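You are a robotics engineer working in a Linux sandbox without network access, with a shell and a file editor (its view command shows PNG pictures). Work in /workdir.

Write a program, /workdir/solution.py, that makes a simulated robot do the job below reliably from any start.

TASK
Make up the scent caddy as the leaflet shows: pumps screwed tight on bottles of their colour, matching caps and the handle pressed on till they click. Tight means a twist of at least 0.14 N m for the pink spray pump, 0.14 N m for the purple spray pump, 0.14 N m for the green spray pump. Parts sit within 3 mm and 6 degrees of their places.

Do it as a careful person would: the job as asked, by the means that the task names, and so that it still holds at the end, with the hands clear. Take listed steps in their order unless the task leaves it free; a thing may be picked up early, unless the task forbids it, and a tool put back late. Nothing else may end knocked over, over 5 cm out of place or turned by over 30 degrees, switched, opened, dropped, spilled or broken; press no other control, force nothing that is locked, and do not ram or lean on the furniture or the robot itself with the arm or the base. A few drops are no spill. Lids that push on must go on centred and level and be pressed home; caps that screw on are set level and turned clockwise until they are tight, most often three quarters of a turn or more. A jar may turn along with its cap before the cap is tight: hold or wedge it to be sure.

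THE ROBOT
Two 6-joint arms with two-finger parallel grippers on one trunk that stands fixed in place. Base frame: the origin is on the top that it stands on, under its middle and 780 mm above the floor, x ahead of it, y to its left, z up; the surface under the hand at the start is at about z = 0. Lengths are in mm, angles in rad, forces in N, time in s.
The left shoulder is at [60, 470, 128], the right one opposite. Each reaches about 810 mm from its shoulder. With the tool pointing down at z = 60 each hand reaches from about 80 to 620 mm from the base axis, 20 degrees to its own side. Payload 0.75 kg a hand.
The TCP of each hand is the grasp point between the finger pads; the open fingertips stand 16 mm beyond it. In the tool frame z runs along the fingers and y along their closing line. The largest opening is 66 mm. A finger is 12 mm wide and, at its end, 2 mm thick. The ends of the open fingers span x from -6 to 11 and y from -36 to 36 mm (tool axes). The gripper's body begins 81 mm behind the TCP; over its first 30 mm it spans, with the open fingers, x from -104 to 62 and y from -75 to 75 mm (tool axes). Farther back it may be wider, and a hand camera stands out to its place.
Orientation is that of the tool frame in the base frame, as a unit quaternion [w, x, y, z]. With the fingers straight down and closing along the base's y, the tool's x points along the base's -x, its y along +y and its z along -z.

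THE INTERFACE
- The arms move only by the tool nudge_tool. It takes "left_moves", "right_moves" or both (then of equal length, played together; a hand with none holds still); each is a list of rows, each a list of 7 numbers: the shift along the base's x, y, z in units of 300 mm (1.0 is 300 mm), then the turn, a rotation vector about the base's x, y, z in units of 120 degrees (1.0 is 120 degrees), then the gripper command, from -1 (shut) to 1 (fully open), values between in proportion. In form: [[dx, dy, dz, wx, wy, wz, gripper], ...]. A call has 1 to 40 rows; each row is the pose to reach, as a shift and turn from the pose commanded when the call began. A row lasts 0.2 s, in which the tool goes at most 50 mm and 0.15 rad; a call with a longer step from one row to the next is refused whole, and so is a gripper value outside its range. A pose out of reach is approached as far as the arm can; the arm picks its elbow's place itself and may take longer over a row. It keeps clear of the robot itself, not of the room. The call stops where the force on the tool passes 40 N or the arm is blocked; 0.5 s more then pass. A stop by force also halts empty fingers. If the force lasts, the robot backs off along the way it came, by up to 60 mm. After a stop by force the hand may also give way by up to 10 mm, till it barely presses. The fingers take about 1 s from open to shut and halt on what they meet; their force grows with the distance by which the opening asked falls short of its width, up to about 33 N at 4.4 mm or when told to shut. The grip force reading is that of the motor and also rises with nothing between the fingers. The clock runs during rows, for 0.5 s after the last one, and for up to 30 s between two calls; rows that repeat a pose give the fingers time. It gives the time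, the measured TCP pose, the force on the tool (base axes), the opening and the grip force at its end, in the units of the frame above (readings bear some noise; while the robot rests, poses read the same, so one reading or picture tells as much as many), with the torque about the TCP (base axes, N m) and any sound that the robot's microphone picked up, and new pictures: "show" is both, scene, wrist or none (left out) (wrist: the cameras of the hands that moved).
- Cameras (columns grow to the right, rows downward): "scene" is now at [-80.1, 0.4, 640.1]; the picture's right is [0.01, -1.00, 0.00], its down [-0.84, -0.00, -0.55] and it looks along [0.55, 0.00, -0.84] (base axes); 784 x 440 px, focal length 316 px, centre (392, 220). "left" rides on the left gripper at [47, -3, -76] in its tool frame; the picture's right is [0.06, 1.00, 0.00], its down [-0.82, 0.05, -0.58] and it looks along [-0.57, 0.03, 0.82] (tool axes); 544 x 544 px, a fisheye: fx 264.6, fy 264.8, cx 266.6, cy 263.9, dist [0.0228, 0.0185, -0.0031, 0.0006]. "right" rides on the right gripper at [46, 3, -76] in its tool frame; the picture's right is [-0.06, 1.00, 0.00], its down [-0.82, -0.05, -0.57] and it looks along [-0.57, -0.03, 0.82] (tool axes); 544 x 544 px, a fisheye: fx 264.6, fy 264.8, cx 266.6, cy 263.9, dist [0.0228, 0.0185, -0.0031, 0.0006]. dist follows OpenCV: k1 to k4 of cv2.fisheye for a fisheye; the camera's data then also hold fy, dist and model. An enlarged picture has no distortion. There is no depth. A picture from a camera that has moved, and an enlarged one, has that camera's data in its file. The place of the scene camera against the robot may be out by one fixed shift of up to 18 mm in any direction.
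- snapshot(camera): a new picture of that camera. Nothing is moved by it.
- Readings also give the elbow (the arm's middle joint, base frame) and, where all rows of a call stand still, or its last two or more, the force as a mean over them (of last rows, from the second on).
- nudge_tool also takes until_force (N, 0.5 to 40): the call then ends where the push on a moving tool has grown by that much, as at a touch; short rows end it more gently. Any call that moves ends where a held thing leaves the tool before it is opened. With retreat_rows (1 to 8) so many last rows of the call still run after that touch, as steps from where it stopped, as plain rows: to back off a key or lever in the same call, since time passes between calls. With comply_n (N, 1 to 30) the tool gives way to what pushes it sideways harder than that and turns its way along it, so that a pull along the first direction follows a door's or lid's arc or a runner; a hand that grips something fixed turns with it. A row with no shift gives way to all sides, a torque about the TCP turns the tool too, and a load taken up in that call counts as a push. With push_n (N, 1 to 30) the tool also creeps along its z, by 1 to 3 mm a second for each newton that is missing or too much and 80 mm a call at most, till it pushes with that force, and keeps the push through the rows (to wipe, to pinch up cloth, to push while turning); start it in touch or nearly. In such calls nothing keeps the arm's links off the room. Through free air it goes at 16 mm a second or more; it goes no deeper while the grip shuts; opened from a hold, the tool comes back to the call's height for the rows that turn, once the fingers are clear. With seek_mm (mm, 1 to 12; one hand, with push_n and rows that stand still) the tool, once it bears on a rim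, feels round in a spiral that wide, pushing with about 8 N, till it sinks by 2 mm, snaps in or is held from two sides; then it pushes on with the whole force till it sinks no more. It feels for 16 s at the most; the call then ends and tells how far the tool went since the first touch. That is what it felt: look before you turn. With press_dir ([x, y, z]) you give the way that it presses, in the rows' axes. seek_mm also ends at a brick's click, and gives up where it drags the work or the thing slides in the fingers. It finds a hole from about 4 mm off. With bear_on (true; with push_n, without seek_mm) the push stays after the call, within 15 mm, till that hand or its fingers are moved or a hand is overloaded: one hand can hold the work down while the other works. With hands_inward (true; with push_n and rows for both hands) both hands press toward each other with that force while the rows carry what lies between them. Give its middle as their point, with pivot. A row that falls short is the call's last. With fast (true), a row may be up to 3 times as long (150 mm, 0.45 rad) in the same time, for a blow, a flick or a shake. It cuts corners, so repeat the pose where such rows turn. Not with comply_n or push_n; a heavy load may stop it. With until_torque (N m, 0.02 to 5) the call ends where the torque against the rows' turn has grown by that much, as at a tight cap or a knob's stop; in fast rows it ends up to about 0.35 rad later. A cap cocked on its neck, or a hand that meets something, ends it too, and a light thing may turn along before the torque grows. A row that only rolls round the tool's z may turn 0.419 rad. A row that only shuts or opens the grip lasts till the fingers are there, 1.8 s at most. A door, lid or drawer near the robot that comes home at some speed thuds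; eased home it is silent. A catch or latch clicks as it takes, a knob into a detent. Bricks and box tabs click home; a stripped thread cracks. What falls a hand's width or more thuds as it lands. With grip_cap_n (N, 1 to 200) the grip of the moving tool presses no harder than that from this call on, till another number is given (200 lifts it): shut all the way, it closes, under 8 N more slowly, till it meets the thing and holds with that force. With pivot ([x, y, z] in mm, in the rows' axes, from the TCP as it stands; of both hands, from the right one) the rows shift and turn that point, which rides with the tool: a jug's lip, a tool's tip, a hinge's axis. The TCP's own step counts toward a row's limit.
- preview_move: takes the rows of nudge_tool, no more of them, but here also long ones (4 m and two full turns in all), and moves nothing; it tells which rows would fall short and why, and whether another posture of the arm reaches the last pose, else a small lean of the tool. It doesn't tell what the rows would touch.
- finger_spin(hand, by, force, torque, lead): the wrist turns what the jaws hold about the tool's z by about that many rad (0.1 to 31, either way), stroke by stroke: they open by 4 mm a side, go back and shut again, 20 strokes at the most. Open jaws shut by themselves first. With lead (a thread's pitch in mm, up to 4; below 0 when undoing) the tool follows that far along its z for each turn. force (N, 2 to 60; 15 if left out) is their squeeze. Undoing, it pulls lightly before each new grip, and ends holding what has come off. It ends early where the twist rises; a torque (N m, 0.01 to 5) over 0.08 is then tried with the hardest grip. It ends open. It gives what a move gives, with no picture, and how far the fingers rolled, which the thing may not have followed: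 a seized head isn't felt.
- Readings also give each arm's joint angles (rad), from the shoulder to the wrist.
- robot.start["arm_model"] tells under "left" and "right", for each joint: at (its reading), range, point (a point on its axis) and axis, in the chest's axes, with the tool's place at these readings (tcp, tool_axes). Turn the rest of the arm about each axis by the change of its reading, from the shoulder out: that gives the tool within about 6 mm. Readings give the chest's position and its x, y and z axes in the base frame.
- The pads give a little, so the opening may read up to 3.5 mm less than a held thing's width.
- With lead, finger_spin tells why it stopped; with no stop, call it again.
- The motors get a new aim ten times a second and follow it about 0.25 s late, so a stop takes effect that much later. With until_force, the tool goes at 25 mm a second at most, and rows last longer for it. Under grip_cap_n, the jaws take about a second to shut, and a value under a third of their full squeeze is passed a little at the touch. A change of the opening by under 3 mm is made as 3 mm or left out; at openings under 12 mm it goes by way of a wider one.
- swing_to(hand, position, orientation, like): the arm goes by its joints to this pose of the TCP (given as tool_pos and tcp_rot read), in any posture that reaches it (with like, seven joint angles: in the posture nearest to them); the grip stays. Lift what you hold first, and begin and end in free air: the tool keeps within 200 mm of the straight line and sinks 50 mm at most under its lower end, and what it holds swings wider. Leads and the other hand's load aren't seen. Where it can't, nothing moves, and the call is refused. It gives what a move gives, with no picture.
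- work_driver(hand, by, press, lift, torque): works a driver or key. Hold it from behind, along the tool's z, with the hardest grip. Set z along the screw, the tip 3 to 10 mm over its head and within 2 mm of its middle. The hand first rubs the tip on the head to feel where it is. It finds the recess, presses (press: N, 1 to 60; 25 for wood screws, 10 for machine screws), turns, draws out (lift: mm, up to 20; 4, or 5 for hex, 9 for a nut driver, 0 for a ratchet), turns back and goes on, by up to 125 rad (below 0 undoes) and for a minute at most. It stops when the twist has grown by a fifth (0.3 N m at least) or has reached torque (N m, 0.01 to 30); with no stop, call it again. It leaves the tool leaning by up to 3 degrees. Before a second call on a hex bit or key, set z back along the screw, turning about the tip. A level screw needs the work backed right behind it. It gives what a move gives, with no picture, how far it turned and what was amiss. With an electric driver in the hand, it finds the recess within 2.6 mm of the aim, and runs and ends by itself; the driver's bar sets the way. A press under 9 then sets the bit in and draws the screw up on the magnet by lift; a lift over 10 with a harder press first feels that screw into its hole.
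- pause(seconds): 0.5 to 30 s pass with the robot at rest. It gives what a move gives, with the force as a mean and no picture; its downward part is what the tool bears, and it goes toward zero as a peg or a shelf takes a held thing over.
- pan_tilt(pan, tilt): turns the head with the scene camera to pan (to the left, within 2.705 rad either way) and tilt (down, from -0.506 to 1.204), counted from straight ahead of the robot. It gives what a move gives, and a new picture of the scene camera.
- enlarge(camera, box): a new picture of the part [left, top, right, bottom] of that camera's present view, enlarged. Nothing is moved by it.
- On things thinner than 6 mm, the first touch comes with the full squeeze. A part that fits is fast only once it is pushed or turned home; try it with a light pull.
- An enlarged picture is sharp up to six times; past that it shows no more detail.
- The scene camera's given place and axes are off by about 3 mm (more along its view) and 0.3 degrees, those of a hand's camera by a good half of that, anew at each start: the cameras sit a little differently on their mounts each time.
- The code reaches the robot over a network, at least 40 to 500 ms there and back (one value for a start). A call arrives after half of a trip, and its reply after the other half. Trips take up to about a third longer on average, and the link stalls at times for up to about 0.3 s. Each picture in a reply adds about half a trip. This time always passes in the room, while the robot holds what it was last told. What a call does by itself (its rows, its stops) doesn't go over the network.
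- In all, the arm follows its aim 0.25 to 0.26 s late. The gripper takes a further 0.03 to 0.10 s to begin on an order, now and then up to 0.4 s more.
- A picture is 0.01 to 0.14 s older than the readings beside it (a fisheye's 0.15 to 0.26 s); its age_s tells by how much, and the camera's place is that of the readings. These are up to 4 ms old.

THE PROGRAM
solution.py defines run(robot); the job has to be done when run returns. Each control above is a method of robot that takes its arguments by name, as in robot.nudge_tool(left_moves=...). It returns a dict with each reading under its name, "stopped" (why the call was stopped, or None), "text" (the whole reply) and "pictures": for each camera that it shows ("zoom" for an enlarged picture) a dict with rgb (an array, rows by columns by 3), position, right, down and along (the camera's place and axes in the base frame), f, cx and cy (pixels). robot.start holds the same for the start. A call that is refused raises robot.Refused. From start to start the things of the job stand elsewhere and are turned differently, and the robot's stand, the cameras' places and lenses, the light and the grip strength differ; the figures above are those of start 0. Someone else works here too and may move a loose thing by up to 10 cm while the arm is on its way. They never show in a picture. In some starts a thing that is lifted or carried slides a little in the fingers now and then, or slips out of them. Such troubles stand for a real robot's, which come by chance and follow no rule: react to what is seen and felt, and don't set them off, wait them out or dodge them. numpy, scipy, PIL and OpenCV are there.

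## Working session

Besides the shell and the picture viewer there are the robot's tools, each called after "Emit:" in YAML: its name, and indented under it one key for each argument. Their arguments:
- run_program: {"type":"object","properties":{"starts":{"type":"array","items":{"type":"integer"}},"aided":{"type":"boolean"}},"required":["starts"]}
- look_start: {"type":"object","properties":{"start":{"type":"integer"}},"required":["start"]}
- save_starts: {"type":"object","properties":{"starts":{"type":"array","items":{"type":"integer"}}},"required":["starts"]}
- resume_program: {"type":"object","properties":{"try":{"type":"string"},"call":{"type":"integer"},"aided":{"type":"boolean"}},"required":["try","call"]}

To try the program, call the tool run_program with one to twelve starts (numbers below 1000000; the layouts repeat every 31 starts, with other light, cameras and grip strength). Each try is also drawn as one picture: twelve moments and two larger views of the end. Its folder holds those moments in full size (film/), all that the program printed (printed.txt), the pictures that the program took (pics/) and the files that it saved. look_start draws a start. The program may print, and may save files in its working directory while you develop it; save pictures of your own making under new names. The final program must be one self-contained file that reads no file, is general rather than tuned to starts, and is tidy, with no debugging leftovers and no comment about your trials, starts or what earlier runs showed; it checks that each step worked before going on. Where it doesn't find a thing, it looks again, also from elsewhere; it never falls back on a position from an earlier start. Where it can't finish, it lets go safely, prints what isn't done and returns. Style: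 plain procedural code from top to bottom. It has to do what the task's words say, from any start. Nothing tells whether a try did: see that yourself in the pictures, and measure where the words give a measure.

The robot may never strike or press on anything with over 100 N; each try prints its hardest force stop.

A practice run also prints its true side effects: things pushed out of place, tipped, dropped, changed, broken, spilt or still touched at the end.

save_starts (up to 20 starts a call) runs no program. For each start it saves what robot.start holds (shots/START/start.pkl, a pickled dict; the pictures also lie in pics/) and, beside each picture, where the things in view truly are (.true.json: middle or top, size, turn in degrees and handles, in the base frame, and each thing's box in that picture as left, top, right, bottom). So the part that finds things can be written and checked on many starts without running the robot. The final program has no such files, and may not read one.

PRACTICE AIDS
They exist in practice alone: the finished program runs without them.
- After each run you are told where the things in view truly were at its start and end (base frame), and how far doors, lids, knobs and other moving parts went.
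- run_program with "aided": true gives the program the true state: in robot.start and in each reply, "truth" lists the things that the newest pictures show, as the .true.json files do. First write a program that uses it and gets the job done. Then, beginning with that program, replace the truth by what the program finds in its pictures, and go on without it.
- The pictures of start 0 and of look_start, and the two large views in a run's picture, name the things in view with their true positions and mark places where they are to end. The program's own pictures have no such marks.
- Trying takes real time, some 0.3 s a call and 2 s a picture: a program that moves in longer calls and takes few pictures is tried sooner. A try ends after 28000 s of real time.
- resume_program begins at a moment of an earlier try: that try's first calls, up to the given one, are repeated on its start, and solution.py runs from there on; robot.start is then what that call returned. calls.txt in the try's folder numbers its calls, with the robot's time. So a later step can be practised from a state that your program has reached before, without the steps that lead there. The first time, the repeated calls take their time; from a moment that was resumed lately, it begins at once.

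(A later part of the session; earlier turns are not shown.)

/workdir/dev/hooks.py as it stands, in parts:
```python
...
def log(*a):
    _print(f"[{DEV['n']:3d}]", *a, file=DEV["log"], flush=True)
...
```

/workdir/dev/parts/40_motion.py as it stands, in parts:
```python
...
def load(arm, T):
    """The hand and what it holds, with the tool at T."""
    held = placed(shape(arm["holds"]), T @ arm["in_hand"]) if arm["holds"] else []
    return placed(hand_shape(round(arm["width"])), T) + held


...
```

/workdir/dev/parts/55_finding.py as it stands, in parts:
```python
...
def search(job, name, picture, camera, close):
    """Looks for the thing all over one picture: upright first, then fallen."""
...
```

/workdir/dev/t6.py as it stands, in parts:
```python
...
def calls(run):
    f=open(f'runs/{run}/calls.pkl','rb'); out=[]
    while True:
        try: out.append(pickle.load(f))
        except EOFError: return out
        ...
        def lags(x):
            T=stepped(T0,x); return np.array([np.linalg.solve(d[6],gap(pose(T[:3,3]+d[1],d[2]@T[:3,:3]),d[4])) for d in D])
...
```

```bash
cd /workdir; dev/lg 026_start110 "PLAN pink cap" "\[631\] < take" 200 | grep -v "^\[[0-9]*\] t=" | cut -c1-190; dev/tw 026_start182; dev/lg 026_start36 "PLAN purple cap" "\[71[3-9]\].*PLAN" 200 | grep -v "^\[[0-9]*\] t="
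```

```text
[588] PLAN pink cap right at [ 232.2 -396.9 11.6] lean 90 tool tilt 0 stop [ 246.7 -194.1 20.6]
[588] > take pink cap
[591] fit 0 right:[-0.1 -1.8 -0.3 0.2 0. 0. ] pink cap:[-0.7 -0.3 0. -0. -0. 1.2] board=0.75/123 pink cap=0.94/53
[591] TRUTH pink cap [236, -412, 12] yaw 3.0 tilt 90
[593] fit 0 right:[ 0.4 0.1 -0.5 0.1 0. 0.2] pink cap:[ 0.6 -0.4 0. -0. 0. -0.6] board=0.76/90 pink cap=0.92/64
[593] TRUTH pink cap [236, -412, 12] yaw 3.0 tilt 90
[593] miss rise 40 beside 2.1 above 40.4 Fz 2.7
[595] fit 0 right:[ 0.4 -0. -0.5 0. -0. 0.1] pink cap:[ 0.2 -0.2 0. 0. 0. 1.8] board=0.72/50 pink cap=0.81/75
[595] TRUTH pink cap [236, -412, 12] yaw 3.0 tilt 90
[595] miss rise 20 beside 0.9 above 19.3 Fz 3.1
[597] fit 0 right:[ 0.5 -0.2 0.1 0. -0. 0.1] pink cap:[-0.6 -0.6 0. 0. 0. 2.5] board=0.22/23 pink cap=0.84/88
[597] fit 1 right:[ 0.8 -0.4 -0.3 0.1 -0.1 0.2] pink cap:[-0.1 -0.9 0.1 0.2 0.1 1.9] board=0.30/23 pink cap=0.90/88
[597] UNSEEN ['pink cap']
[597] TRUTH pink cap [236, -412, 12] yaw 3.0 tilt 90
[598] < take pink cap False t=943 cpu=1
[598] > survey
[600] < survey t=948 cpu=0
[600] place pink cap [-104.8 -441.9 -97. ] lean 90.4 heading 0.1 False
[600] PLAN pink cap right at [ 232.4 -397.7 11.7] lean 90 tool tilt 0 stop [ 246.7 -194.1 20.6]
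[600] > take pink cap
[603] fit 0 right:[-0.4 -0.4 0.4 0. -0. -0.1] pink cap:[-0.7 -0. 0. -0. -0. 0.8] board=0.71/129 pink cap=0.96/52
[603] TRUTH pink cap [236, -412, 12] yaw 3.0 tilt 90
[605] fit 0 right:[ 0.3 0.2 -0.2 0. -0. 0.1] pink cap:[ 0. -0.1 0. -0. 0. 0.8] board=0.69/83 pink cap=0.92/64
[605] TRUTH pink cap [236, -412, 12] yaw 3.0 tilt 90
[605] miss rise 40 beside 1.0 above 40.0 Fz 2.5
[607] fit 0 right:[ 0.5 0.1 0.8 0.1 -0.2 0. ] pink cap:[ 0. -0.2 0. 0. 0. 1. ] board=0.62/48 pink cap=0.83/76
[607] TRUTH pink cap [236, -412, 12] yaw 3.0 tilt 90
[607] miss rise 20 beside 0.5 above 17.8 Fz 1.6
[609] fit 0 right:[-0.3 -0.1 -1.1 -0.1 0.1 0. ] pink cap:[-0.1 -0.3 0. 0. 0. -0.1] board=0.32/19 pink cap=0.80/88
[609] fit 1 right:[-0. -0.2 -0.9 -0.1 0.4 0.1] pink cap:[ 0.1 -0.5 0.2 0.1 0. 0. ] board=0.37/19 pink cap=0.80/88
[609] UNSEEN ['pink cap']
[609] TRUTH pink cap [236, -412, 12] yaw 3.0 tilt 90
[610] < take pink cap False t=970 cpu=1
[610] > survey
[612] < survey t=976 cpu=0
[612] place pink cap [-105.5 -442.2 -96.9] lean 90.5 heading 2.7 False
[612] PLAN pink cap right at [ 231.7 -398. 11.8] lean 90 tool tilt 0 stop [ 246.7 -194.1 20.6]
[612] > take pink cap
[615] fit 0 right:[-1. -0.2 -0.5 -0.1 0.2 -0.1] pink cap:[-0.1 0.3 0. -0. -0. -1.8] board=0.69/120 pink cap=0.94/53
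[615] TRUTH pink cap [236, -412, 12] yaw 3.0 tilt 90
[617] fit 0 right:[ 0.3 0.4 -0.2 0. -0. 0. ] pink cap:[-0.4 -0.2 0. -0. 0. 2.3] board=0.69/84 pink cap=0.86/64
[617] TRUTH pink cap [236, -412, 12] yaw 3.0 tilt 90
[617] miss rise 40 beside 0.4 above 39.5 Fz 2.8
[619] fit 0 right:[ 0.4 0.1 -0.3 0.1 -0. 0.1] pink cap:[ 0.7 -0.1 0. 0. 0. -1. ] board=0.58/48 pink cap=0.89/75
[619] fit 1 right:[ 0.6 -0. -0.7 0.1 -0.1 0.2] pink cap:[ 1. -0.4 0.1 0.1 0.1 -1.1] board=0.52/48 pink cap=0.96/76
[619] TRUTH pink cap [236, -412, 12] yaw 3.0 tilt 90
[619] miss rise 20 beside 0.7 above 18.3 Fz 2.0
[621] fit 0 right:[ 0.1 -0.5 -0.1 -0. 0.1 0. ] pink cap:[-0.2 -0.3 0. 0. 0. 0.7] board=0.45/22 pink cap=0.80/88
[621] fit 1 right:[ 0. -0.5 0.3 -0.1 0.2 0. ] pink cap:[-0.3 -0.2 0.2 0.1 0.1 0.8] board=0.41/22 pink cap=0.78/88
[621] TRUTH pink cap [236, -412, 12] yaw 3.0 tilt 90
[621] miss rise 0 beside 1.7 above -0.8 Fz 3.9
[625] fit 0 right:[ 0.3 0.2 -0.3 -0.1 0. 0. ] slip:[-0.8 0.5 0.6 -0.1 -0.9 -0.2] board=0.24/21 pink cap=1.00/48
[625] fit 1 right:[ 0.6 0.2 -0.4 -0.1 0.1 0.1] slip:[-0.8 0.5 0.5 -0. -1.2 -0.4] board=0.29/21 pink cap=1.00/48
[625] UNSEEN ['pink cap']
[625] TRUTH pink cap [235, -411, 54] yaw 7.0 tilt 90
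[625] > put_back right
[631] fit 0 right:[-0.5 -0. 0.3 0. 0. -0.1] pink cap:[ 0.3 2.2 -1. 0.4 0.4 0.1] board=0.76/161 pink cap=0.84/132
[631] TRUTH pink cap [237, -410, 12] yaw 7.0 tilt 90
[631] < put_back right t=1010 cpu=0
[631] < take pink cap False t=1010 cpu=2
[633] PLAN pink cap right at [ 231.9 -396. 10.9] lean 90 tool tilt 1 stop [ 246.7 -194.1 20.6]
[633] > take pink cap
[636] fit 0 right:[-0.2 0. 0.4 -0. -0. -0. ] pink cap:[ 0.2 0.1 0. -0. -0. -1.2] board=0.65/124 pink cap=0.91/53
[636] TRUTH pink cap [237, -410, 12] yaw 7.0 tilt 90
[638] fit 0 right:[ 0.2 0. -0.3 0. -0.1 0.1] pink cap:[-0.4 -0.2 0. -0. 0. 1.8] board=0.67/85 pink cap=0.78/65
[638] TRUTH pink cap [237, -410, 12] yaw 7.0 tilt 90
[638] miss rise 40 beside 0.7 above 38.6 Fz 2.4
[640] fit 0 right:[ 0.6 0.3 -0.9 0.1 -0.1 0.1] pink cap:[ 0.5 -0.3 0.1 -0. 0. 1.6] board=0.53/47 pink cap=0.91/75
[640] fit 1 right:[ 0.7 0.2 -1.6 0.2 -0.4 0.1] pink cap:[ 0.5 -0.6 0.1 0.1 0. 2.3] board=0.49/47 pink cap=0.97/76
[640] TRUTH pink cap [237, -410, 12] yaw 7.0 tilt 90
[640] miss rise 20 beside 0.5 above 18.6 Fz 2.7
[642] fit 0 right:[ 0.3 0.1 -0. 0. -0.1 0.1] pink cap:[-0.3 -0.5 0. 0. 0. 1.3] board=0.23/26 pink cap=0.83/89
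[642] fit 1 right:[ 0.2 0.1 -0.1 0. -0.1 0. ] pink cap:[-0.4 -0.6 0.1 0.1 0.1 1.2] board=0.30/27 pink cap=0.85/89
[642] UNSEEN ['pink cap']
[642] TRUTH pink cap [237, -410, 12] yaw 7.0 tilt 90
[643] < take pink cap False t=1036 cpu=1
[643] > survey
[645] < survey t=1041 cpu=0
[645] place pink cap [-105. -440.6 -97.7] lean 91.1 heading 4.7 False
[645] PLAN pink cap right at [ 232.2 -396.4 11. ] lean 90 tool tilt 1 stop [ 246.7 -194.1 20.6]
[645] > take pink cap
[648] fit 0 right:[-0.3 -0.5 0.1 0. 0.1 -0. ] pink cap:[-0.4 -0.1 0. -0. -0. -0.5] board=0.67/121 pink cap=0.92/53
[648] TRUTH pink cap [237, -410, 12] yaw 7.0 tilt 90
[650] fit 0 right:[ 0. 0.1 -0. 0. -0. 0. ] pink cap:[-0. -0. 0. -0. 0. 1.8] board=0.58/83 pink cap=0.88/65
[650] fit 1 right:[-0. 0.1 -0.2 0. -0.2 0. ] pink cap:[ 0. -0.1 0.2 0. 0. 1.7] board=0.58/83 pink cap=0.89/65
[650] TRUTH pink cap [237, -410, 12] yaw 7.0 tilt 90
[650] miss rise 40 beside 0.7 above 39.3 Fz 1.7
[652] fit 0 right:[ 0.1 0.3 -0.2 0. -0.1 0.1] pink cap:[ 0.2 -0.2 0. 0. 0. 0.1] board=0.45/47 pink cap=0.85/75
[652] fit 1 right:[ 0. 0.3 -0.3 0. -0.2 0. ] pink cap:[ 0.1 -0.2 0.1 0. 0.1 -0.1] board=0.47/47 pink cap=0.88/75
[652] TRUTH pink cap [237, -410, 12] yaw 7.0 tilt 90
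[652] miss rise 20 beside 0.4 above 18.8 Fz 3.9
[654] fit 0 right:[ 0.1 -0.2 0. 0. -0. 0. ] pink cap:[-0. -0.2 0. 0. 0. -0.3] board=0.29/28 pink cap=0.84/88
[654] fit 1 right:[ 0.4 -0.3 0. 0.1 0.2 0.1] pink cap:[ 0.3 -0.3 0.1 0.2 0.1 -0.2] board=0.25/28 pink cap=0.83/88
[654] UNSEEN ['pink cap']
[654] TRUTH pink cap [237, -410, 12] yaw 7.0 tilt 90
[655] < take pink cap False t=1062 cpu=1
[655] > survey
[657] < survey t=1068 cpu=0
[657] place pink cap [-105.3 -440.9 -97.6] lean 91.2 heading 6.1 False
[657] PLAN pink cap right at [ 231.9 -396.7 11.1] lean 90 tool tilt 1 stop [ 246.7 -194.1 20.6]
[657] > take pink cap
[660] fit 0 right:[-0.4 -0.2 0.8 0. 0. -0.1] pink cap:[-0.3 0.3 0. 0. -0. -1.2] board=0.67/126 pink cap=0.98/52
[660] TRUTH pink cap [237, -410, 12] yaw 7.0 tilt 90
[662] fit 0 right:[ 0. 0.2 -0.1 -0.1 0.1 -0. ] pink cap:[-0.4 -0. 0. -0. 0. 1.5] board=0.58/79 pink cap=0.88/64
[662] fit 1 right:[-0. 0.4 0.3 -0.2 0.2 -0.1] pink cap:[-0.6 0.1 0.3 -0.1 0. 1.6] board=0.57/79 pink cap=0.88/65
[662] TRUTH pink cap [237, -410, 12] yaw 7.0 tilt 90
[662] miss rise 40 beside 1.2 above 39.0 Fz 1.5
[664] fit 0 right:[ 0.1 0. -0.5 0. -0.1 0.1] pink cap:[ 0.2 -0.1 0. -0. 0. -0.1] board=0.36/47 pink cap=0.83/76
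[664] fit 1 right:[ 0.1 -0. -0.8 0.1 -0.2 0.1] pink cap:[ 0.4 -0.2 0.1 0.1 0.1 -0.8] board=0.33/48 pink cap=0.87/76
[664] UNSEEN ['pink cap']
[664] TRUTH pink cap [237, -410, 12] yaw 7.0 tilt 90
[665] < take pink cap False t=1087 cpu=1
[665] > survey
[667] < survey t=1092 cpu=0
[667] place pink cap [-105.9 -440.7 -97.5] lean 91.2 heading 6.3 False
[667] PLAN pink cap right at [ 231.3 -396.5 11.2] lean 90 tool tilt 1 stop [ 246.7 -194.1 20.6]
[667] > take pink cap
[670] fit 0 right:[-0.5 0.1 0.2 -0.1 0. -0.1] pink cap:[-0. 0.3 0. -0. -0. -0.9] board=0.67/116 pink cap=0.94/53
[670] TRUTH pink cap [237, -410, 12] yaw 7.0 tilt 90
[672] fit 0 right:[0.3 0.2 0.1 0. 0. 0. ] pink cap:[-0. -0.2 0. 0. 0. 0.7] board=0.56/73 pink cap=0.86/65
[672] fit 1 right:[0.5 0.3 0.4 0. 0.2 0. ] pink cap:[-0. -0.1 0.3 -0. 0. 0.7] board=0.57/72 pink cap=0.86/65
[672] TRUTH pink cap [237, -410, 12] yaw 7.0 tilt 90
[672] miss rise 40 beside 1.1 above 38.3 Fz 3.2
[674] fit 0 right:[ 0.3 -0.2 -0.5 0.1 -0.1 0.1] pink cap:[ 0.2 -0.2 0.1 -0. 0. -0.1] board=0.44/48 pink cap=0.89/76
[674] fit 1 right:[ 0.3 -0.2 -0.3 0.1 -0.1 0.1] pink cap:[ 0.2 -0.3 0.4 -0.1 0. -0.3] board=0.46/48 pink cap=0.88/76
[674] TRUTH pink cap [237, -410, 12] yaw 7.0 tilt 90
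[674] miss rise 20 beside 1.3 above 18.4 Fz 2.8
[676] fit 0 right:[-0. 0.5 0.2 0. -0.1 0.2] pink cap:[ 0. -0.3 0. 0. 0. -0.3] board=0.11/27 pink cap=0.84/89
[676] fit 1 right:[-1.3 0.9 1.2 -0.2 -0.1 -0.1] pink cap:[-1.2 0.2 0.7 -0.1 0. -0.5] board=0.30/27 pink cap=0.82/89
[676] UNSEEN ['pink cap']
[676] TRUTH pink cap [237, -410, 12] yaw 7.0 tilt 90
[677] < take pink cap False t=1114 cpu=1
[677] > survey
[679] < survey t=1119 cpu=0
[679] place pink cap [-105.8 -440.7 -97.4] lean 91.2 heading 6.1 False
[679] PLAN pink cap right at [ 231.4 -396.5 11.3] lean 90 tool tilt 1 stop [ 246.7 -194.1 20.6]
[679] > take pink cap
[682] fit 0 right:[-0.4 -0.1 0.8 -0.1 0.1 -0.1] pink cap:[-0.1 0.2 0. -0. -0. -1.3] board=0.68/124 pink cap=0.91/53
[682] TRUTH pink cap [237, -410, 12] yaw 7.0 tilt 90
[684] fit 0 right:[ 0.3 0.2 -0.4 0. -0. 0. ] pink cap:[ 0.1 -0.1 0. -0. 0. 1.2] board=0.61/80 pink cap=0.91/65
[684] TRUTH pink cap [237, -410, 12] yaw 7.0 tilt 90
[684] miss rise 40 beside 1.5 above 38.8 Fz 2.9
[686] fit 0 right:[ 0.2 -0.2 -0.5 0. -0.1 0.1] pink cap:[ 0.1 -0.2 0. -0. 0. -0.3] board=0.52/48 pink cap=0.88/76
[686] fit 1 right:[ 0.2 -0.2 -0.6 0.1 -0.1 0.1] pink cap:[ 0.2 -0.3 0.1 0. 0. -0.4] board=0.52/48 pink cap=0.89/76
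[686] TRUTH pink cap [237, -410, 12] yaw 7.0 tilt 90
[686] miss rise 20 beside 1.7 above 18.3 Fz 2.5
[688] fit 0 right:[ 0.1 0.2 -0.1 0. 0. 0. ] pink cap:[-0. -0.2 0. 0. 0. 0.3] board=0.19/26 pink cap=0.80/88
[688] fit 1 right:[-1.1 0.6 0.9 -0.2 -0. -0.3] pink cap:[-1.2 0.3 0.7 -0.1 0. 0.2] board=0.30/27 pink cap=0.78/88
[688] UNSEEN ['pink cap']
[688] TRUTH pink cap [237, -410, 12] yaw 7.0 tilt 90
[689] < take pink cap False t=1140 cpu=1
[689] > survey
[691] < survey t=1145 cpu=0
[691] place pink cap [-105.7 -440.8 -97.3] lean 91.1 heading 5.8 False
[691] PLAN pink cap right at [ 231.6 -396.6 11.4] lean 90 tool tilt 1 stop [ 246.7 -194.1 20.6]
[691] > take pink cap
[694] fit 0 right:[-0.4 -0.1 0.7 -0. 0.1 -0.1] pink cap:[-0.2 0.3 0. 0. -0. -0.5] board=0.69/125 pink cap=0.88/52
[694] TRUTH pink cap [237, -410, 12] yaw 7.0 tilt 90
[696] fit 0 right:[ 0.2 0.2 -0.4 -0. 0. 0. ] pink cap:[-0.1 -0.1 0. -0. 0. 1. ] board=0.58/73 pink cap=0.88/65
[696] fit 1 right:[ 0.4 0.3 -0.2 -0. 0.2 0. ] pink cap:[-0. -0.1 0.2 -0. 0. 1. ] board=0.58/72 pink cap=0.88/65
[696] TRUTH pink cap [237, -410, 12] yaw 7.0 tilt 90
[696] miss rise 40 beside 1.0 above 38.5 Fz 2.2
[698] fit 0 right:[ 0.1 -0.3 0.2 0.1 -0.1 0.1] pink cap:[ 0.2 -0.4 0. -0. 0. -0.2] board=0.52/50 pink cap=0.88/75
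[698] fit 1 right:[-0.1 -0.3 0.2 0.1 -0.2 0.1] pink cap:[ 0.2 -0.4 0.3 -0. 0.1 -0.7] board=0.54/50 pink cap=0.92/75
[698] TRUTH pink cap [237, -410, 12] yaw 7.0 tilt 90
[698] miss rise 20 beside 1.6 above 19.9 Fz 2.7
[700] fit 0 right:[-0. 0.2 -0.3 -0. 0.1 0. ] pink cap:[ 0.1 -0.1 0. 0. 0. -0.4] board=0.36/28 pink cap=0.83/88
[700] fit 1 right:[-0.6 0.4 0.5 -0.2 0.2 -0.1] pink cap:[-0.5 0.1 0.6 0. 0. -0.5] board=0.46/28 pink cap=0.82/88
[700] UNSEEN ['pink cap']
[700] TRUTH pink cap [237, -410, 12] yaw 7.0 tilt 90
[701] < take pink cap False t=1166 cpu=1
[701] > survey
[703] < survey t=1172 cpu=0
[703] place pink cap [-105.7 -440.9 -97.2] lean 91.1 heading 6.1 False
[703] PLAN pink cap right at [ 231.5 -396.7 11.4] lean 90 tool tilt 1 stop [ 246.7 -194.1 20.6]
[703] > take pink cap
[706] fit 0 right:[-0.4 0.4 0.3 -0.1 0.1 -0.1] pink cap:[-0.1 0.4 0. -0. -0. -1.9] board=0.69/124 pink cap=1.00/52
[706] TRUTH pink cap [237, -410, 12] yaw 7.0 tilt 90
[708] fit 0 right:[ 0.1 -0.1 -0.3 0. 0. 0. ] pink cap:[-0.2 -0.1 0. -0. -0. 2.2] board=0.62/81 pink cap=0.83/64
[708] TRUTH pink cap [237, -410, 12] yaw 7.0 tilt 90
[708] miss rise 40 beside 0.9 above 39.3 Fz 2.5
[710] fit 0 right:[ 0.5 -0. 0.1 -0. -0.1 0. ] pink cap:[ 0.3 -0.1 0. -0. 0. -0.2] board=0.51/47 pink cap=0.87/75
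[710] fit 1 right:[ 0.6 -0.1 0.3 -0. 0. 0. ] pink cap:[ 0.3 -0.2 0.3 -0. 0. -0.4] board=0.51/47 pink cap=0.88/75
[710] TRUTH pink cap [237, -410, 12] yaw 7.0 tilt 90
[710] miss rise 20 beside 1.0 above 19.0 Fz 2.2
[712] fit 0 right:[-0.2 0. -0.4 -0. 0.1 0. ] pink cap:[-0.1 -0.2 0. 0. 0. -0.5] board=0.36/28 pink cap=0.84/88
[712] fit 1 right:[-1.2 0.4 0.5 -0.2 0.1 -0.2] pink cap:[-1. 0.3 0.7 -0. 0. -0.6] board=0.54/28 pink cap=0.82/88
[712] TRUTH pink cap [237, -410, 12] yaw 7.0 tilt 90
[712] miss rise 0 beside 0.2 above 0.4 Fz 3.1
[716] fit 0 right:[ 0.5 -0.4 -0.2 0. 0. 0.1] slip:[-0.4 2.4 0. -0.4 -0.5 -0. ] board=0.36/33 pink cap=1.00/48
[716] fit 1 right:[ 2.4 -1.3 -3. -1.5 0.1 1.3] slip:[-0.3 2.4 -0.1 -0.6 -0.8 -0.1] board=0.53/32 pink cap=1.00/50
[716] TRUTH pink cap [233, -411, 54] yaw 9.0 tilt 90
[716] < take pink cap True t=1196 cpu=2
[716] > put right board
[720] fit 0 right:[-4.9 1.9 2.7 1.1 -0.3 -1.2] slip:[ 0. 0. -0.2 -0. 0.2 -0.1] board=0.91/463 pink cap=0.99/78
[720] TRUTH pink cap [235, -186, 66] yaw -120.0 tilt 88
[723] fit 0 right:[-0.3 0.3 0.3 -0.1 -0.2 -0.1] slip:[ 1. -0.9 -0.2 0.1 -0.3 -0.3] board=0.93/405 pink cap=1.00/74
[723] TRUTH pink cap [239, -190, 44] yaw -120.0 tilt 89
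[723] miss rise 25 beside 1.3 above 23.7 Fz 3.4
[726] fit 0 right:[-0. -0.2 -0.3 0.1 0.1 0. ] slip:[ 0.4 -0.1 -0.1 0. -0.3 -0. ] board=0.93/362 pink cap=1.00/76
[726] TRUTH pink cap [240, -190, 29] yaw -119.0 tilt 89
[726] miss rise 10 beside 0.7 above 9.3 Fz 2.0
[729] fit 0 right:[ 0.1 0.1 0.2 0.1 -0. -0. ] slip:[ 0.1 -0.1 -1. -0. -0.4 -0.4] board=0.92/342 pink cap=0.99/70
[729] TRUTH pink cap [241, -190, 21] yaw -120.0 tilt 90
[729] miss rise -1 beside 0.5 above 0.9 Fz 8.3
[729] miss rise 0 beside 0.5 above 0.9 Fz 8.3
[734] fit 0 right:[ 0.1 -0.3 0.4 -0. 0.2 0. ] pink cap:[ 0.6 -1.1 0.4 -0. 0.4 -0.1] board=0.92/558 pink cap=0.93/143
[734] TRUTH pink cap [241, -191, 21] yaw -120.0 tilt 88
[734] < put right board True t=1220 cpu=2
[734] place pink cap [ -88.8 -239.5 -87.5] lean 87.0 heading -118.8 False
[734] PRINT Stopped: the pink cap would not go into its place
[738] fit final green bottle:[-0.1 -0.4 -0.3 -0.1 0.1 -0.1] purple bottle:[-0.2 -0.1 -0.2 -0. 0.1 -0. ] pink bottle:[-0.1 -0.1 -0.2 -0. 0. -0.2] pink pump:[ 0.1 -0. 0. 0. -0.2 -0. ] purple p
[738] FINAL {'green bottle': (0.89, 130), 'purple bottle': (0.99, 139), 'pink bottle': (0.86, 131), 'pink pump': (0.96, 51), 'purple pump': (1, 48), 'green pump': (0.96, 49)}
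[738] PRINT Not done: pink cap, purple cap, green cap, handle
026_start182 pink (89.0, -14.0) | 2.7:0.03| 2.7:0.03| 2.7:0.03| 0.2:0.23 z-9. (80.0, -10.0)
026_start182 purple (89.0, -105.0) | 1.4:0.05 2.0:0.07 2.1:-0.02 2.3:0.14 2.4:0.16 2.5:0.19 2.5:0.16 2.6:0.17| z-3.3| 2.7:0.03| 2.7:0.02| 0.3:0.24 z-8.7 (80.0, -101.0)
026_start182 green (89.0, -105.0) | 2.7:0.02| 2.7:0.01| 2.7:0.04| 0.3:0.26 z-8.3 (80.0, -103.0)
[704] PLAN purple cap right at [ 289.5 -271.9 9. ] lean 0 tool tilt 20 stop False
[704] > take purple cap
[707] fit 0 right:[-0.3 -0.5 -0.2 0.1 0.2 -0. ] purple cap:[-0.2 0.1 0. 0. 0. -0. ] board=0.98/226 purple cap=0.90/52
[707] TRUTH purple cap [290, -265, 22] yaw -90.0 tilt 0
[709] fit 0 right:[-0.1 -0.4 -0.2 -0. -0. 0.1] purple cap:[0. 0. 0. 0. 0. 0.] board=0.97/199 purple cap=0.00/65
[709] fit 1 right:[-0.1 -0.5 -0.2 0. -0. 0.1] purple cap:[0. 0. 0. 0. 0. 0.] board=0.97/199 purple cap=0.00/65
[709] UNSEEN ['purple cap']
[709] TRUTH purple cap [249, -235, 22] yaw -89.0 tilt 0
[710] < take purple cap False t=1069 cpu=1
[710] > survey
[713] confirm purple cap 1 False 
[713] TRUTH purple cap [249, -235, 22] yaw -89.0 tilt 0
[713] > search purple cap
[714] confirm purple cap 4 True (array([ 248.5, -241.7, 9. ]), 0, -3)
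[714] TRUTH purple cap [249, -235, 22] yaw -89.0 tilt 0
[714] < search purple cap True t=1072 cpu=0
[714] < survey t=1072 cpu=1
[714] place purple cap [ -90.7 -214.8 -100.1] lean 2.4 heading -2.8 False
[714] PLAN purple cap right at [ 248.5 -241.7 9. ] lean 0 tool tilt 20 stop False
```

View /workdir/runs/026_start110/fit_597.jpg

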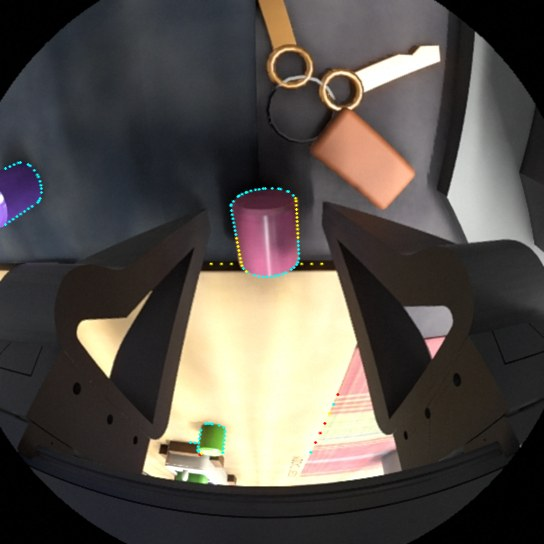

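```bash
cd /workdir && dev/lg 026_start182 "> screw_tight purple" "< turn_till_tight" 140 | grep -v "fit\|TRUTH" | tail -36 | cut -c1-130; python3 - <<'EOF'
import glob,re,numpy as np
for d in sorted(glob.glob('/workdir/runs/02[126]*')):
    first=True
    for l in open(d+'/log.txt'):
        if '> take' in l: first=True; name=l.split('take')[1].strip()
        m=re.search(r'fit 0.*slip:\[([^\]]*)\]',l)
        if m:
            v=np.array(m[1].split(),float)
            if (abs(v[:3]).max()>(4 if first else 2.5) or abs(v[3:]).max()>(6 if first else 4)): print(d[-8:],l[:5],name,'first' if first else '',v)
            first=False
EOF
```

```text
[389] t=610 left [-0.1 -0. -2.5 1.7 0.8 59.5] {'until_torque': 0.08} -> [330.7 33.6 110.9] F [ 5.3 -6.9 2.2] w 24.0 
[389] text: stopped in row 28 (left hand): the torque grew by the amount asked; the commanded pose is now the measured one
[390] t=612 left [ 0. 0. 0. -0.2 0. -5.2] -> [330.7 34. 111. ] F [-0.8 1.8 0.3] w 24.0 
[395] twist 0.156 q6 1.37 z 111.0
[396] t=620 left [ -0. 0. -0.6 -2.1 0.6 -70.2] {'until_torque': 0.08} -> [331.8 35.3 111.9] F [ 0.1 0.9 -0.7] w 23.8 
[396] text: stopped in row 6 (left hand): the torque grew by the amount asked; the commanded pose is now the measured one
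[397] t=622 left [ 0. 0. 0. -0.2 0. -5.2] -> [331.8 35.1 111.8] F [ 0.7 -2.1 1.1] w 23.8 
[402] twist 0.173 q6 2.00 z 111.8
[403] t=629 left [ -0. 0. -0.3 -1.5 0.2 -34.5] {'until_torque': 0.08} -> [332.1 35.4 111.9] F [-0.5 -0.1 0.1] w 23.8 
[403] text: stopped in row 3 (left hand): the torque grew by the amount asked; the commanded pose is now the measured one
[404] t=631 left [ 0. 0. 0. -0.2 0. -5.2] -> [332. 35.3 112.2] F [-2.4 1.8 0.7] w 23.8 
[409] twist 0.089 q6 2.15 z 112.2
[410] t=638 left [ -0. 0. -0.2 -1.2 0.2 -25.8] {'until_torque': 0.08} -> [333.1 34.9 111.3] F [ 3.7 -4.9 1.8] w 23.8 
[410] text: stopped in row 3 (left hand): the torque grew by the amount asked; the commanded pose is now the measured one
[411] t=640 left [ 0. 0. 0. -0.2 0. -5.2] -> [332.7 35.4 111.4] F [-1.6 1.5 -0.3] w 23.8 
[416] twist 0.246 q6 2.28 z 111.5
[417] t=648 left [ 0. 0. 0. -0.2 0. -5.2] -> [332.9 35.2 111.5] F [-2.6 3.1 1.1] w 23.8 
[422] twist 0.269 q6 2.37 z 111.5
[423] t=655 left [ 0. 0. 0. -0.2 0. -5.2] -> [333. 35.1 111.5] F [-4.2 5.1 -0.2] w 23.8 
[428] twist 0.293 q6 2.46 z 111.6
[429] t=663 left [ 0. 0. 0. -0.2 0. -5.2] -> [333.2 34.8 111.8] F [-6.2 8. 0.1] w 23.8 
[434] twist 0.265 q6 2.55 z 112.8
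[435] t=671 left [ 0. 0. 0. -0.2 0. -5.2] -> [333.3 34.8 112.8] F [-4.9 6.4 -0.4] w 23.8 
[440] twist 0.274 q6 2.64 z 113.2
[441] t=679 left [0. 0. 0. 0. 0. 0.] -> [333.7 35.6 113.3] F [ 1.6 -1.1 1.4] w 30.9 
[442] t=681 left [ 0. 0. 0. 1. -0. 20.] -> [334.6 36. 110.7] F [ 2.6 -3. 2.1] w 31.0 
[443] t=683 left [0. 0. 0. 0. 0. 0.] -> [334.3 35. 110.7] F [-1.4 1.6 0.4] w 41.9 
[444] t=687 left [ 0.2 -0. 4. -3.4 0.1 -70.2] -> [331. 34.1 108.3] F [ 8.5 -11.2 0.7] w 42.1 
[445] t=689 left [ 0. 0. 0. -0.3 0. -5.7] -> [329.6 35.2 108.8] F [-2.3 2.5 -2.7] w 42.1 
[450] twist 0.098 q6 -2.66 z 108.8
[451] t=697 left [0. 0. 0. 0. 0. 0.] {'grip_cap_n': 200} -> [329.8 35.2 109.1] F [ 1.2 -1.7 0.2] w 33.8 
[452] t=698 left [0. 0. 0. 0. 0. 0.] {'grip_cap_n': 200} -> [329.7 35.2 109.2] F [ 2.3 -2.3 -0.1] w 33.8 
[453] t=700 left [0. 0. 0. 0. 0. 0.] -> [329.7 35.2 109.2] F [-2.3 2.8 0.8] w 33.9 
[454] t=702 left [ 0. 0. 0. 1. -0. 20.] -> [328.9 30.6 109.3] F [ 2.6 -7.1 -0.3] w 39.2 
[455] t=704 left [0. 0. 0. 0. 0. 0.] -> [328.6 30.1 109.1] F [ 1.7 -2.8 -0.2] w 41.4 
[455] < turn_till_tight left False t=704 cpu=0
_start13 [183] pink pump  [-0.   0.  -3.4  0.   2.9  0. ]
_start13 [187] pink pump  [ 0.2  0.1  3.1  0.1 -1.4 -0.2]
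start146 [360] purple pump  [-2.   0.2  0.6  0.1  5.  -0.1]
```

```bash
cd /workdir && dev/lg 026_start182 "> screw_tight purple" "\[389\] t=" 140 | grep -v "fit\|TRUTH" | cut -c1-130; grep -h "twist .* q6 -2.6" runs/02[26]*/log.txt | awk '{printf "%s ", $NF}'; python3 - <<'EOF'
import pickle,numpy as np
np.set_printoptions(suppress=True,precision=1,linewidth=200)
f=open('/workdir/runs/026_start182/calls.pkl','rb'); C=[]
while True:
    try: C.append(pickle.load(f))
    except EOFError: break
idx=[i+1 for i,c in enumerate(C) if c[0]=='nudge_tool']
f=open('/workdir/runs/026_start182/lags.pkl','rb'); print()
for n in idx:
    l=pickle.load(f)
    if 370<=n<=390 or 441<=n<=445: print(n,l[1],'lag',(l[2]-l[3])*1e3,'q',np.degrees(l[3]))
EOF
```

```text
[357] > screw_tight purple pump
[358] t=556 right [-110.3 -432.6 110.7 -14. 22.2 -56.8] -> [ 229.5 -398.5 320. ] F [2.5 3.5 3.1] w 48.5 
[359] t=558 left [ 0. 0. 0. 0. -0. -0.] -> [228. 397.2 328.4] F [ 3.1 -1.9 3.9] w 41.9 
[360] t=562 left [ 99.8 -361.7 -148.7 0.2 0.1 -59.8] -> [327.2 35. 175.4] F [ 1.9 -1.8 3.7] w 41.9 
[363] t=566 left [ 3.9 2.8 -8.6 -1.6 -0.8 -0.3] -> [327.9 33.9 153.7] F [ 6. -9.7 0.3] w 41.9 
[365] miss rise 34 beside 1.2 above 34.6 Fz 0.3
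[366] t=569 left [ 1.8 -0.3 -22. 0.5 0.4 0.8] -> [330.1 33.4 139.6] F [ 3.3 -6.9 2.9] w 41.9 
[368] miss rise 17 beside 1.4 above 20.4 Fz 2.9
[369] t=573 left [ -1.3 0.2 -31.6 1.5 1.1 -0.1] -> [329.4 34.6 113.6] F [-0.2 -0.8 2.2] w 41.9 
[371] miss rise 0 beside 0.1 above -5.4 Fz 2.2
[372] t=576 left [-0.6 -0.7 38.3 -1.8 -1.5 -0.4] -> [328.6 36.8 133.6] F [ 0.5 0.1 -3.4] w 41.9 
[373] t=578 left [ -1.8 -1.6 -26.7 1.3 1.1 -0.2] -> [329.3 35. 125.4] F [ 1.4 -0.4 3.4] w 41.9 
[375] miss rise 0 beside 0.8 above 6.2 Fz 3.4
[376] t=581 left [-0.2 -1.2 4.6 0.2 0.3 -0.2] -> [327.8 36.3 125.8] F [-6.8 10. -3.2] w 41.9 
[377] t=582 left [ -0.4 -0. -12.8 0. -0. -0. ] -> [328.1 33.8 117.5] F [ 0.7 -1.1 2.4] w 41.9 
[379] miss rise 0 beside 1.0 above -1.6 Fz 2.4
[379] > turn_till_tight left
[380] t=587 left [ 0.1 0. 2.6 4.7 2.2 162.9] -> [324.9 32.2 113.6] F [-1.3 0.8 -0.6] w 41.9 
[381] t=589 left [ 0. 0. 0. -0.2 -0.1 -5.7] -> [325.2 31.2 112.8] F [ 3.2 -5.8 1.6] w 41.9 
[386] twist 0.106 q6 -2.64 z 112.8
[387] t=597 left [ 0. 0. 0. 0. -0. -0.] {'grip_cap_n': 200} -> [325.3 32.3 112.7] F [ 0.3 0.2 -1.1] w 24.0 
[388] t=598 left [ 0. 0. 0. 0. -0. -0.] {'grip_cap_n': 200} -> [325.3 32.3 112.7] F [-0.2 0.4 0.5] w 24.0 
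[389] t=610 left [-0.1 -0. -2.5 1.7 0.8 59.5] {'until_torque': 0.08} -> [330.7 33.6 110.9] F [ 5.3 -6.9 2.2] w 24.0 
115.8 114.7 115.5 117.1 117.5 117.2 117.8 117.7 123.3 125.0 116.2 113.8 115.5 115.9 118.8 120.1 121.0 120.8 115.5 115.8 117.9 118.5 115.5 115.6 117.1 116.7 118.0 120.8 119.2 118.6 114.3 114.6 116.1 116.4 114.9 116.0 116.9 119.1 114.1 113.5 115.4 119.3 117.6 114.8 114.6 115.8 112.1 114.3 115.5 118.0 120.8 120.4 121.4 120.0 115.1 115.8 117.2 118.2 122.3 120.3 121.0 119.8 114.2 118.6 120.5 119.2 113.2 114.0 115.2 117.8 115.4 113.1 114.7 116.8 112.8 108.8 122.5 121.0 120.3 119.3 119.2 118.6 115.7 116.2 113.5 114.0 114.8 119.2 117.7 119.2 118.7 115.1 114.7 113.1 115.6 116.9 115.0 117.4 117.1 118.1 120.6 118.7 118.7 116.2 117.3 117.0 119.1 
372 left lag [ -1.8 -33.6 -22.9   8.1  -1.3 -17.7] q [57.  34.6 57.1  1.  89.9 -5.4]
373 left lag [ -0.5  -4.8 -11.6  11.5  -2.8 -18.4] q [57.1 34.6 58.7  1.  87.7 -5.4]
376 left lag [ -0.2  -3.  -28.   12.8   0.3 -20.8] q [57.1 35.  57.9  1.1 89.1 -5.4]
377 left lag [ -0.4  -8.2  -2.5  12.2 -12.6 -21.5] q [57.2 35.4 58.7  1.1 87.5 -5.4]
380 left lag [  0.4 -11.8 -18.2 -10.4   3.2  -2.4] q [ 57.1  35.6  59.2   2.4  87.  156.5]
381 left lag [  0.4 -11.8 -22.2 -10.3  11.2 -15.4] q [ 57.1  35.6  59.4   2.4  86.5 151.5]
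387 left lag [  0.4 -11.8 -22.2  -6.3   8.2 -15.4] q [ 57.1  35.6  59.4   2.2  86.7 151.5]
388 left lag [  0.4 -11.8 -22.2  -6.3   8.2 -15.4] q [ 57.1  35.6  59.4   2.2  86.7 151.5]
389 left lag [ 0.8  0.6 -0.4 -1.2  1.1  1. ] q [ 56.9  35.7  59.5   1.2  86.1 -74.8]
390 left lag [  0.8   0.6  -0.4  -3.2   0.  -23. ] q [ 56.9  35.7  59.5   1.3  86.2 -78.6]
441 left lag [ 4.4  1.2  3.4 -6.  -6.  -8.6] q [  56.    35.9   58.7    2.6   87.  -151.8]
442 left lag [ 4.4  1.2 -4.6 -1.3  4.2  1.4] q [  56.    35.9   59.2    2.3   86.4 -132.3]
443 left lag [ 4.4  1.2 -4.6 -5.3  8.2 -0.6] q [  56.    35.9   59.2    2.5   86.2 -132.2]
444 left lag [  4.1 -28.8  25.7 -21.4 -28.4   5.5] q [ 56.   37.6  56.8   3.5  89.  157.2]
445 left lag [  4.1 -28.8  26.7 -23.3 -41.3  -6.5] q [ 56.   37.6  56.7   3.6  89.7 152.2]
```

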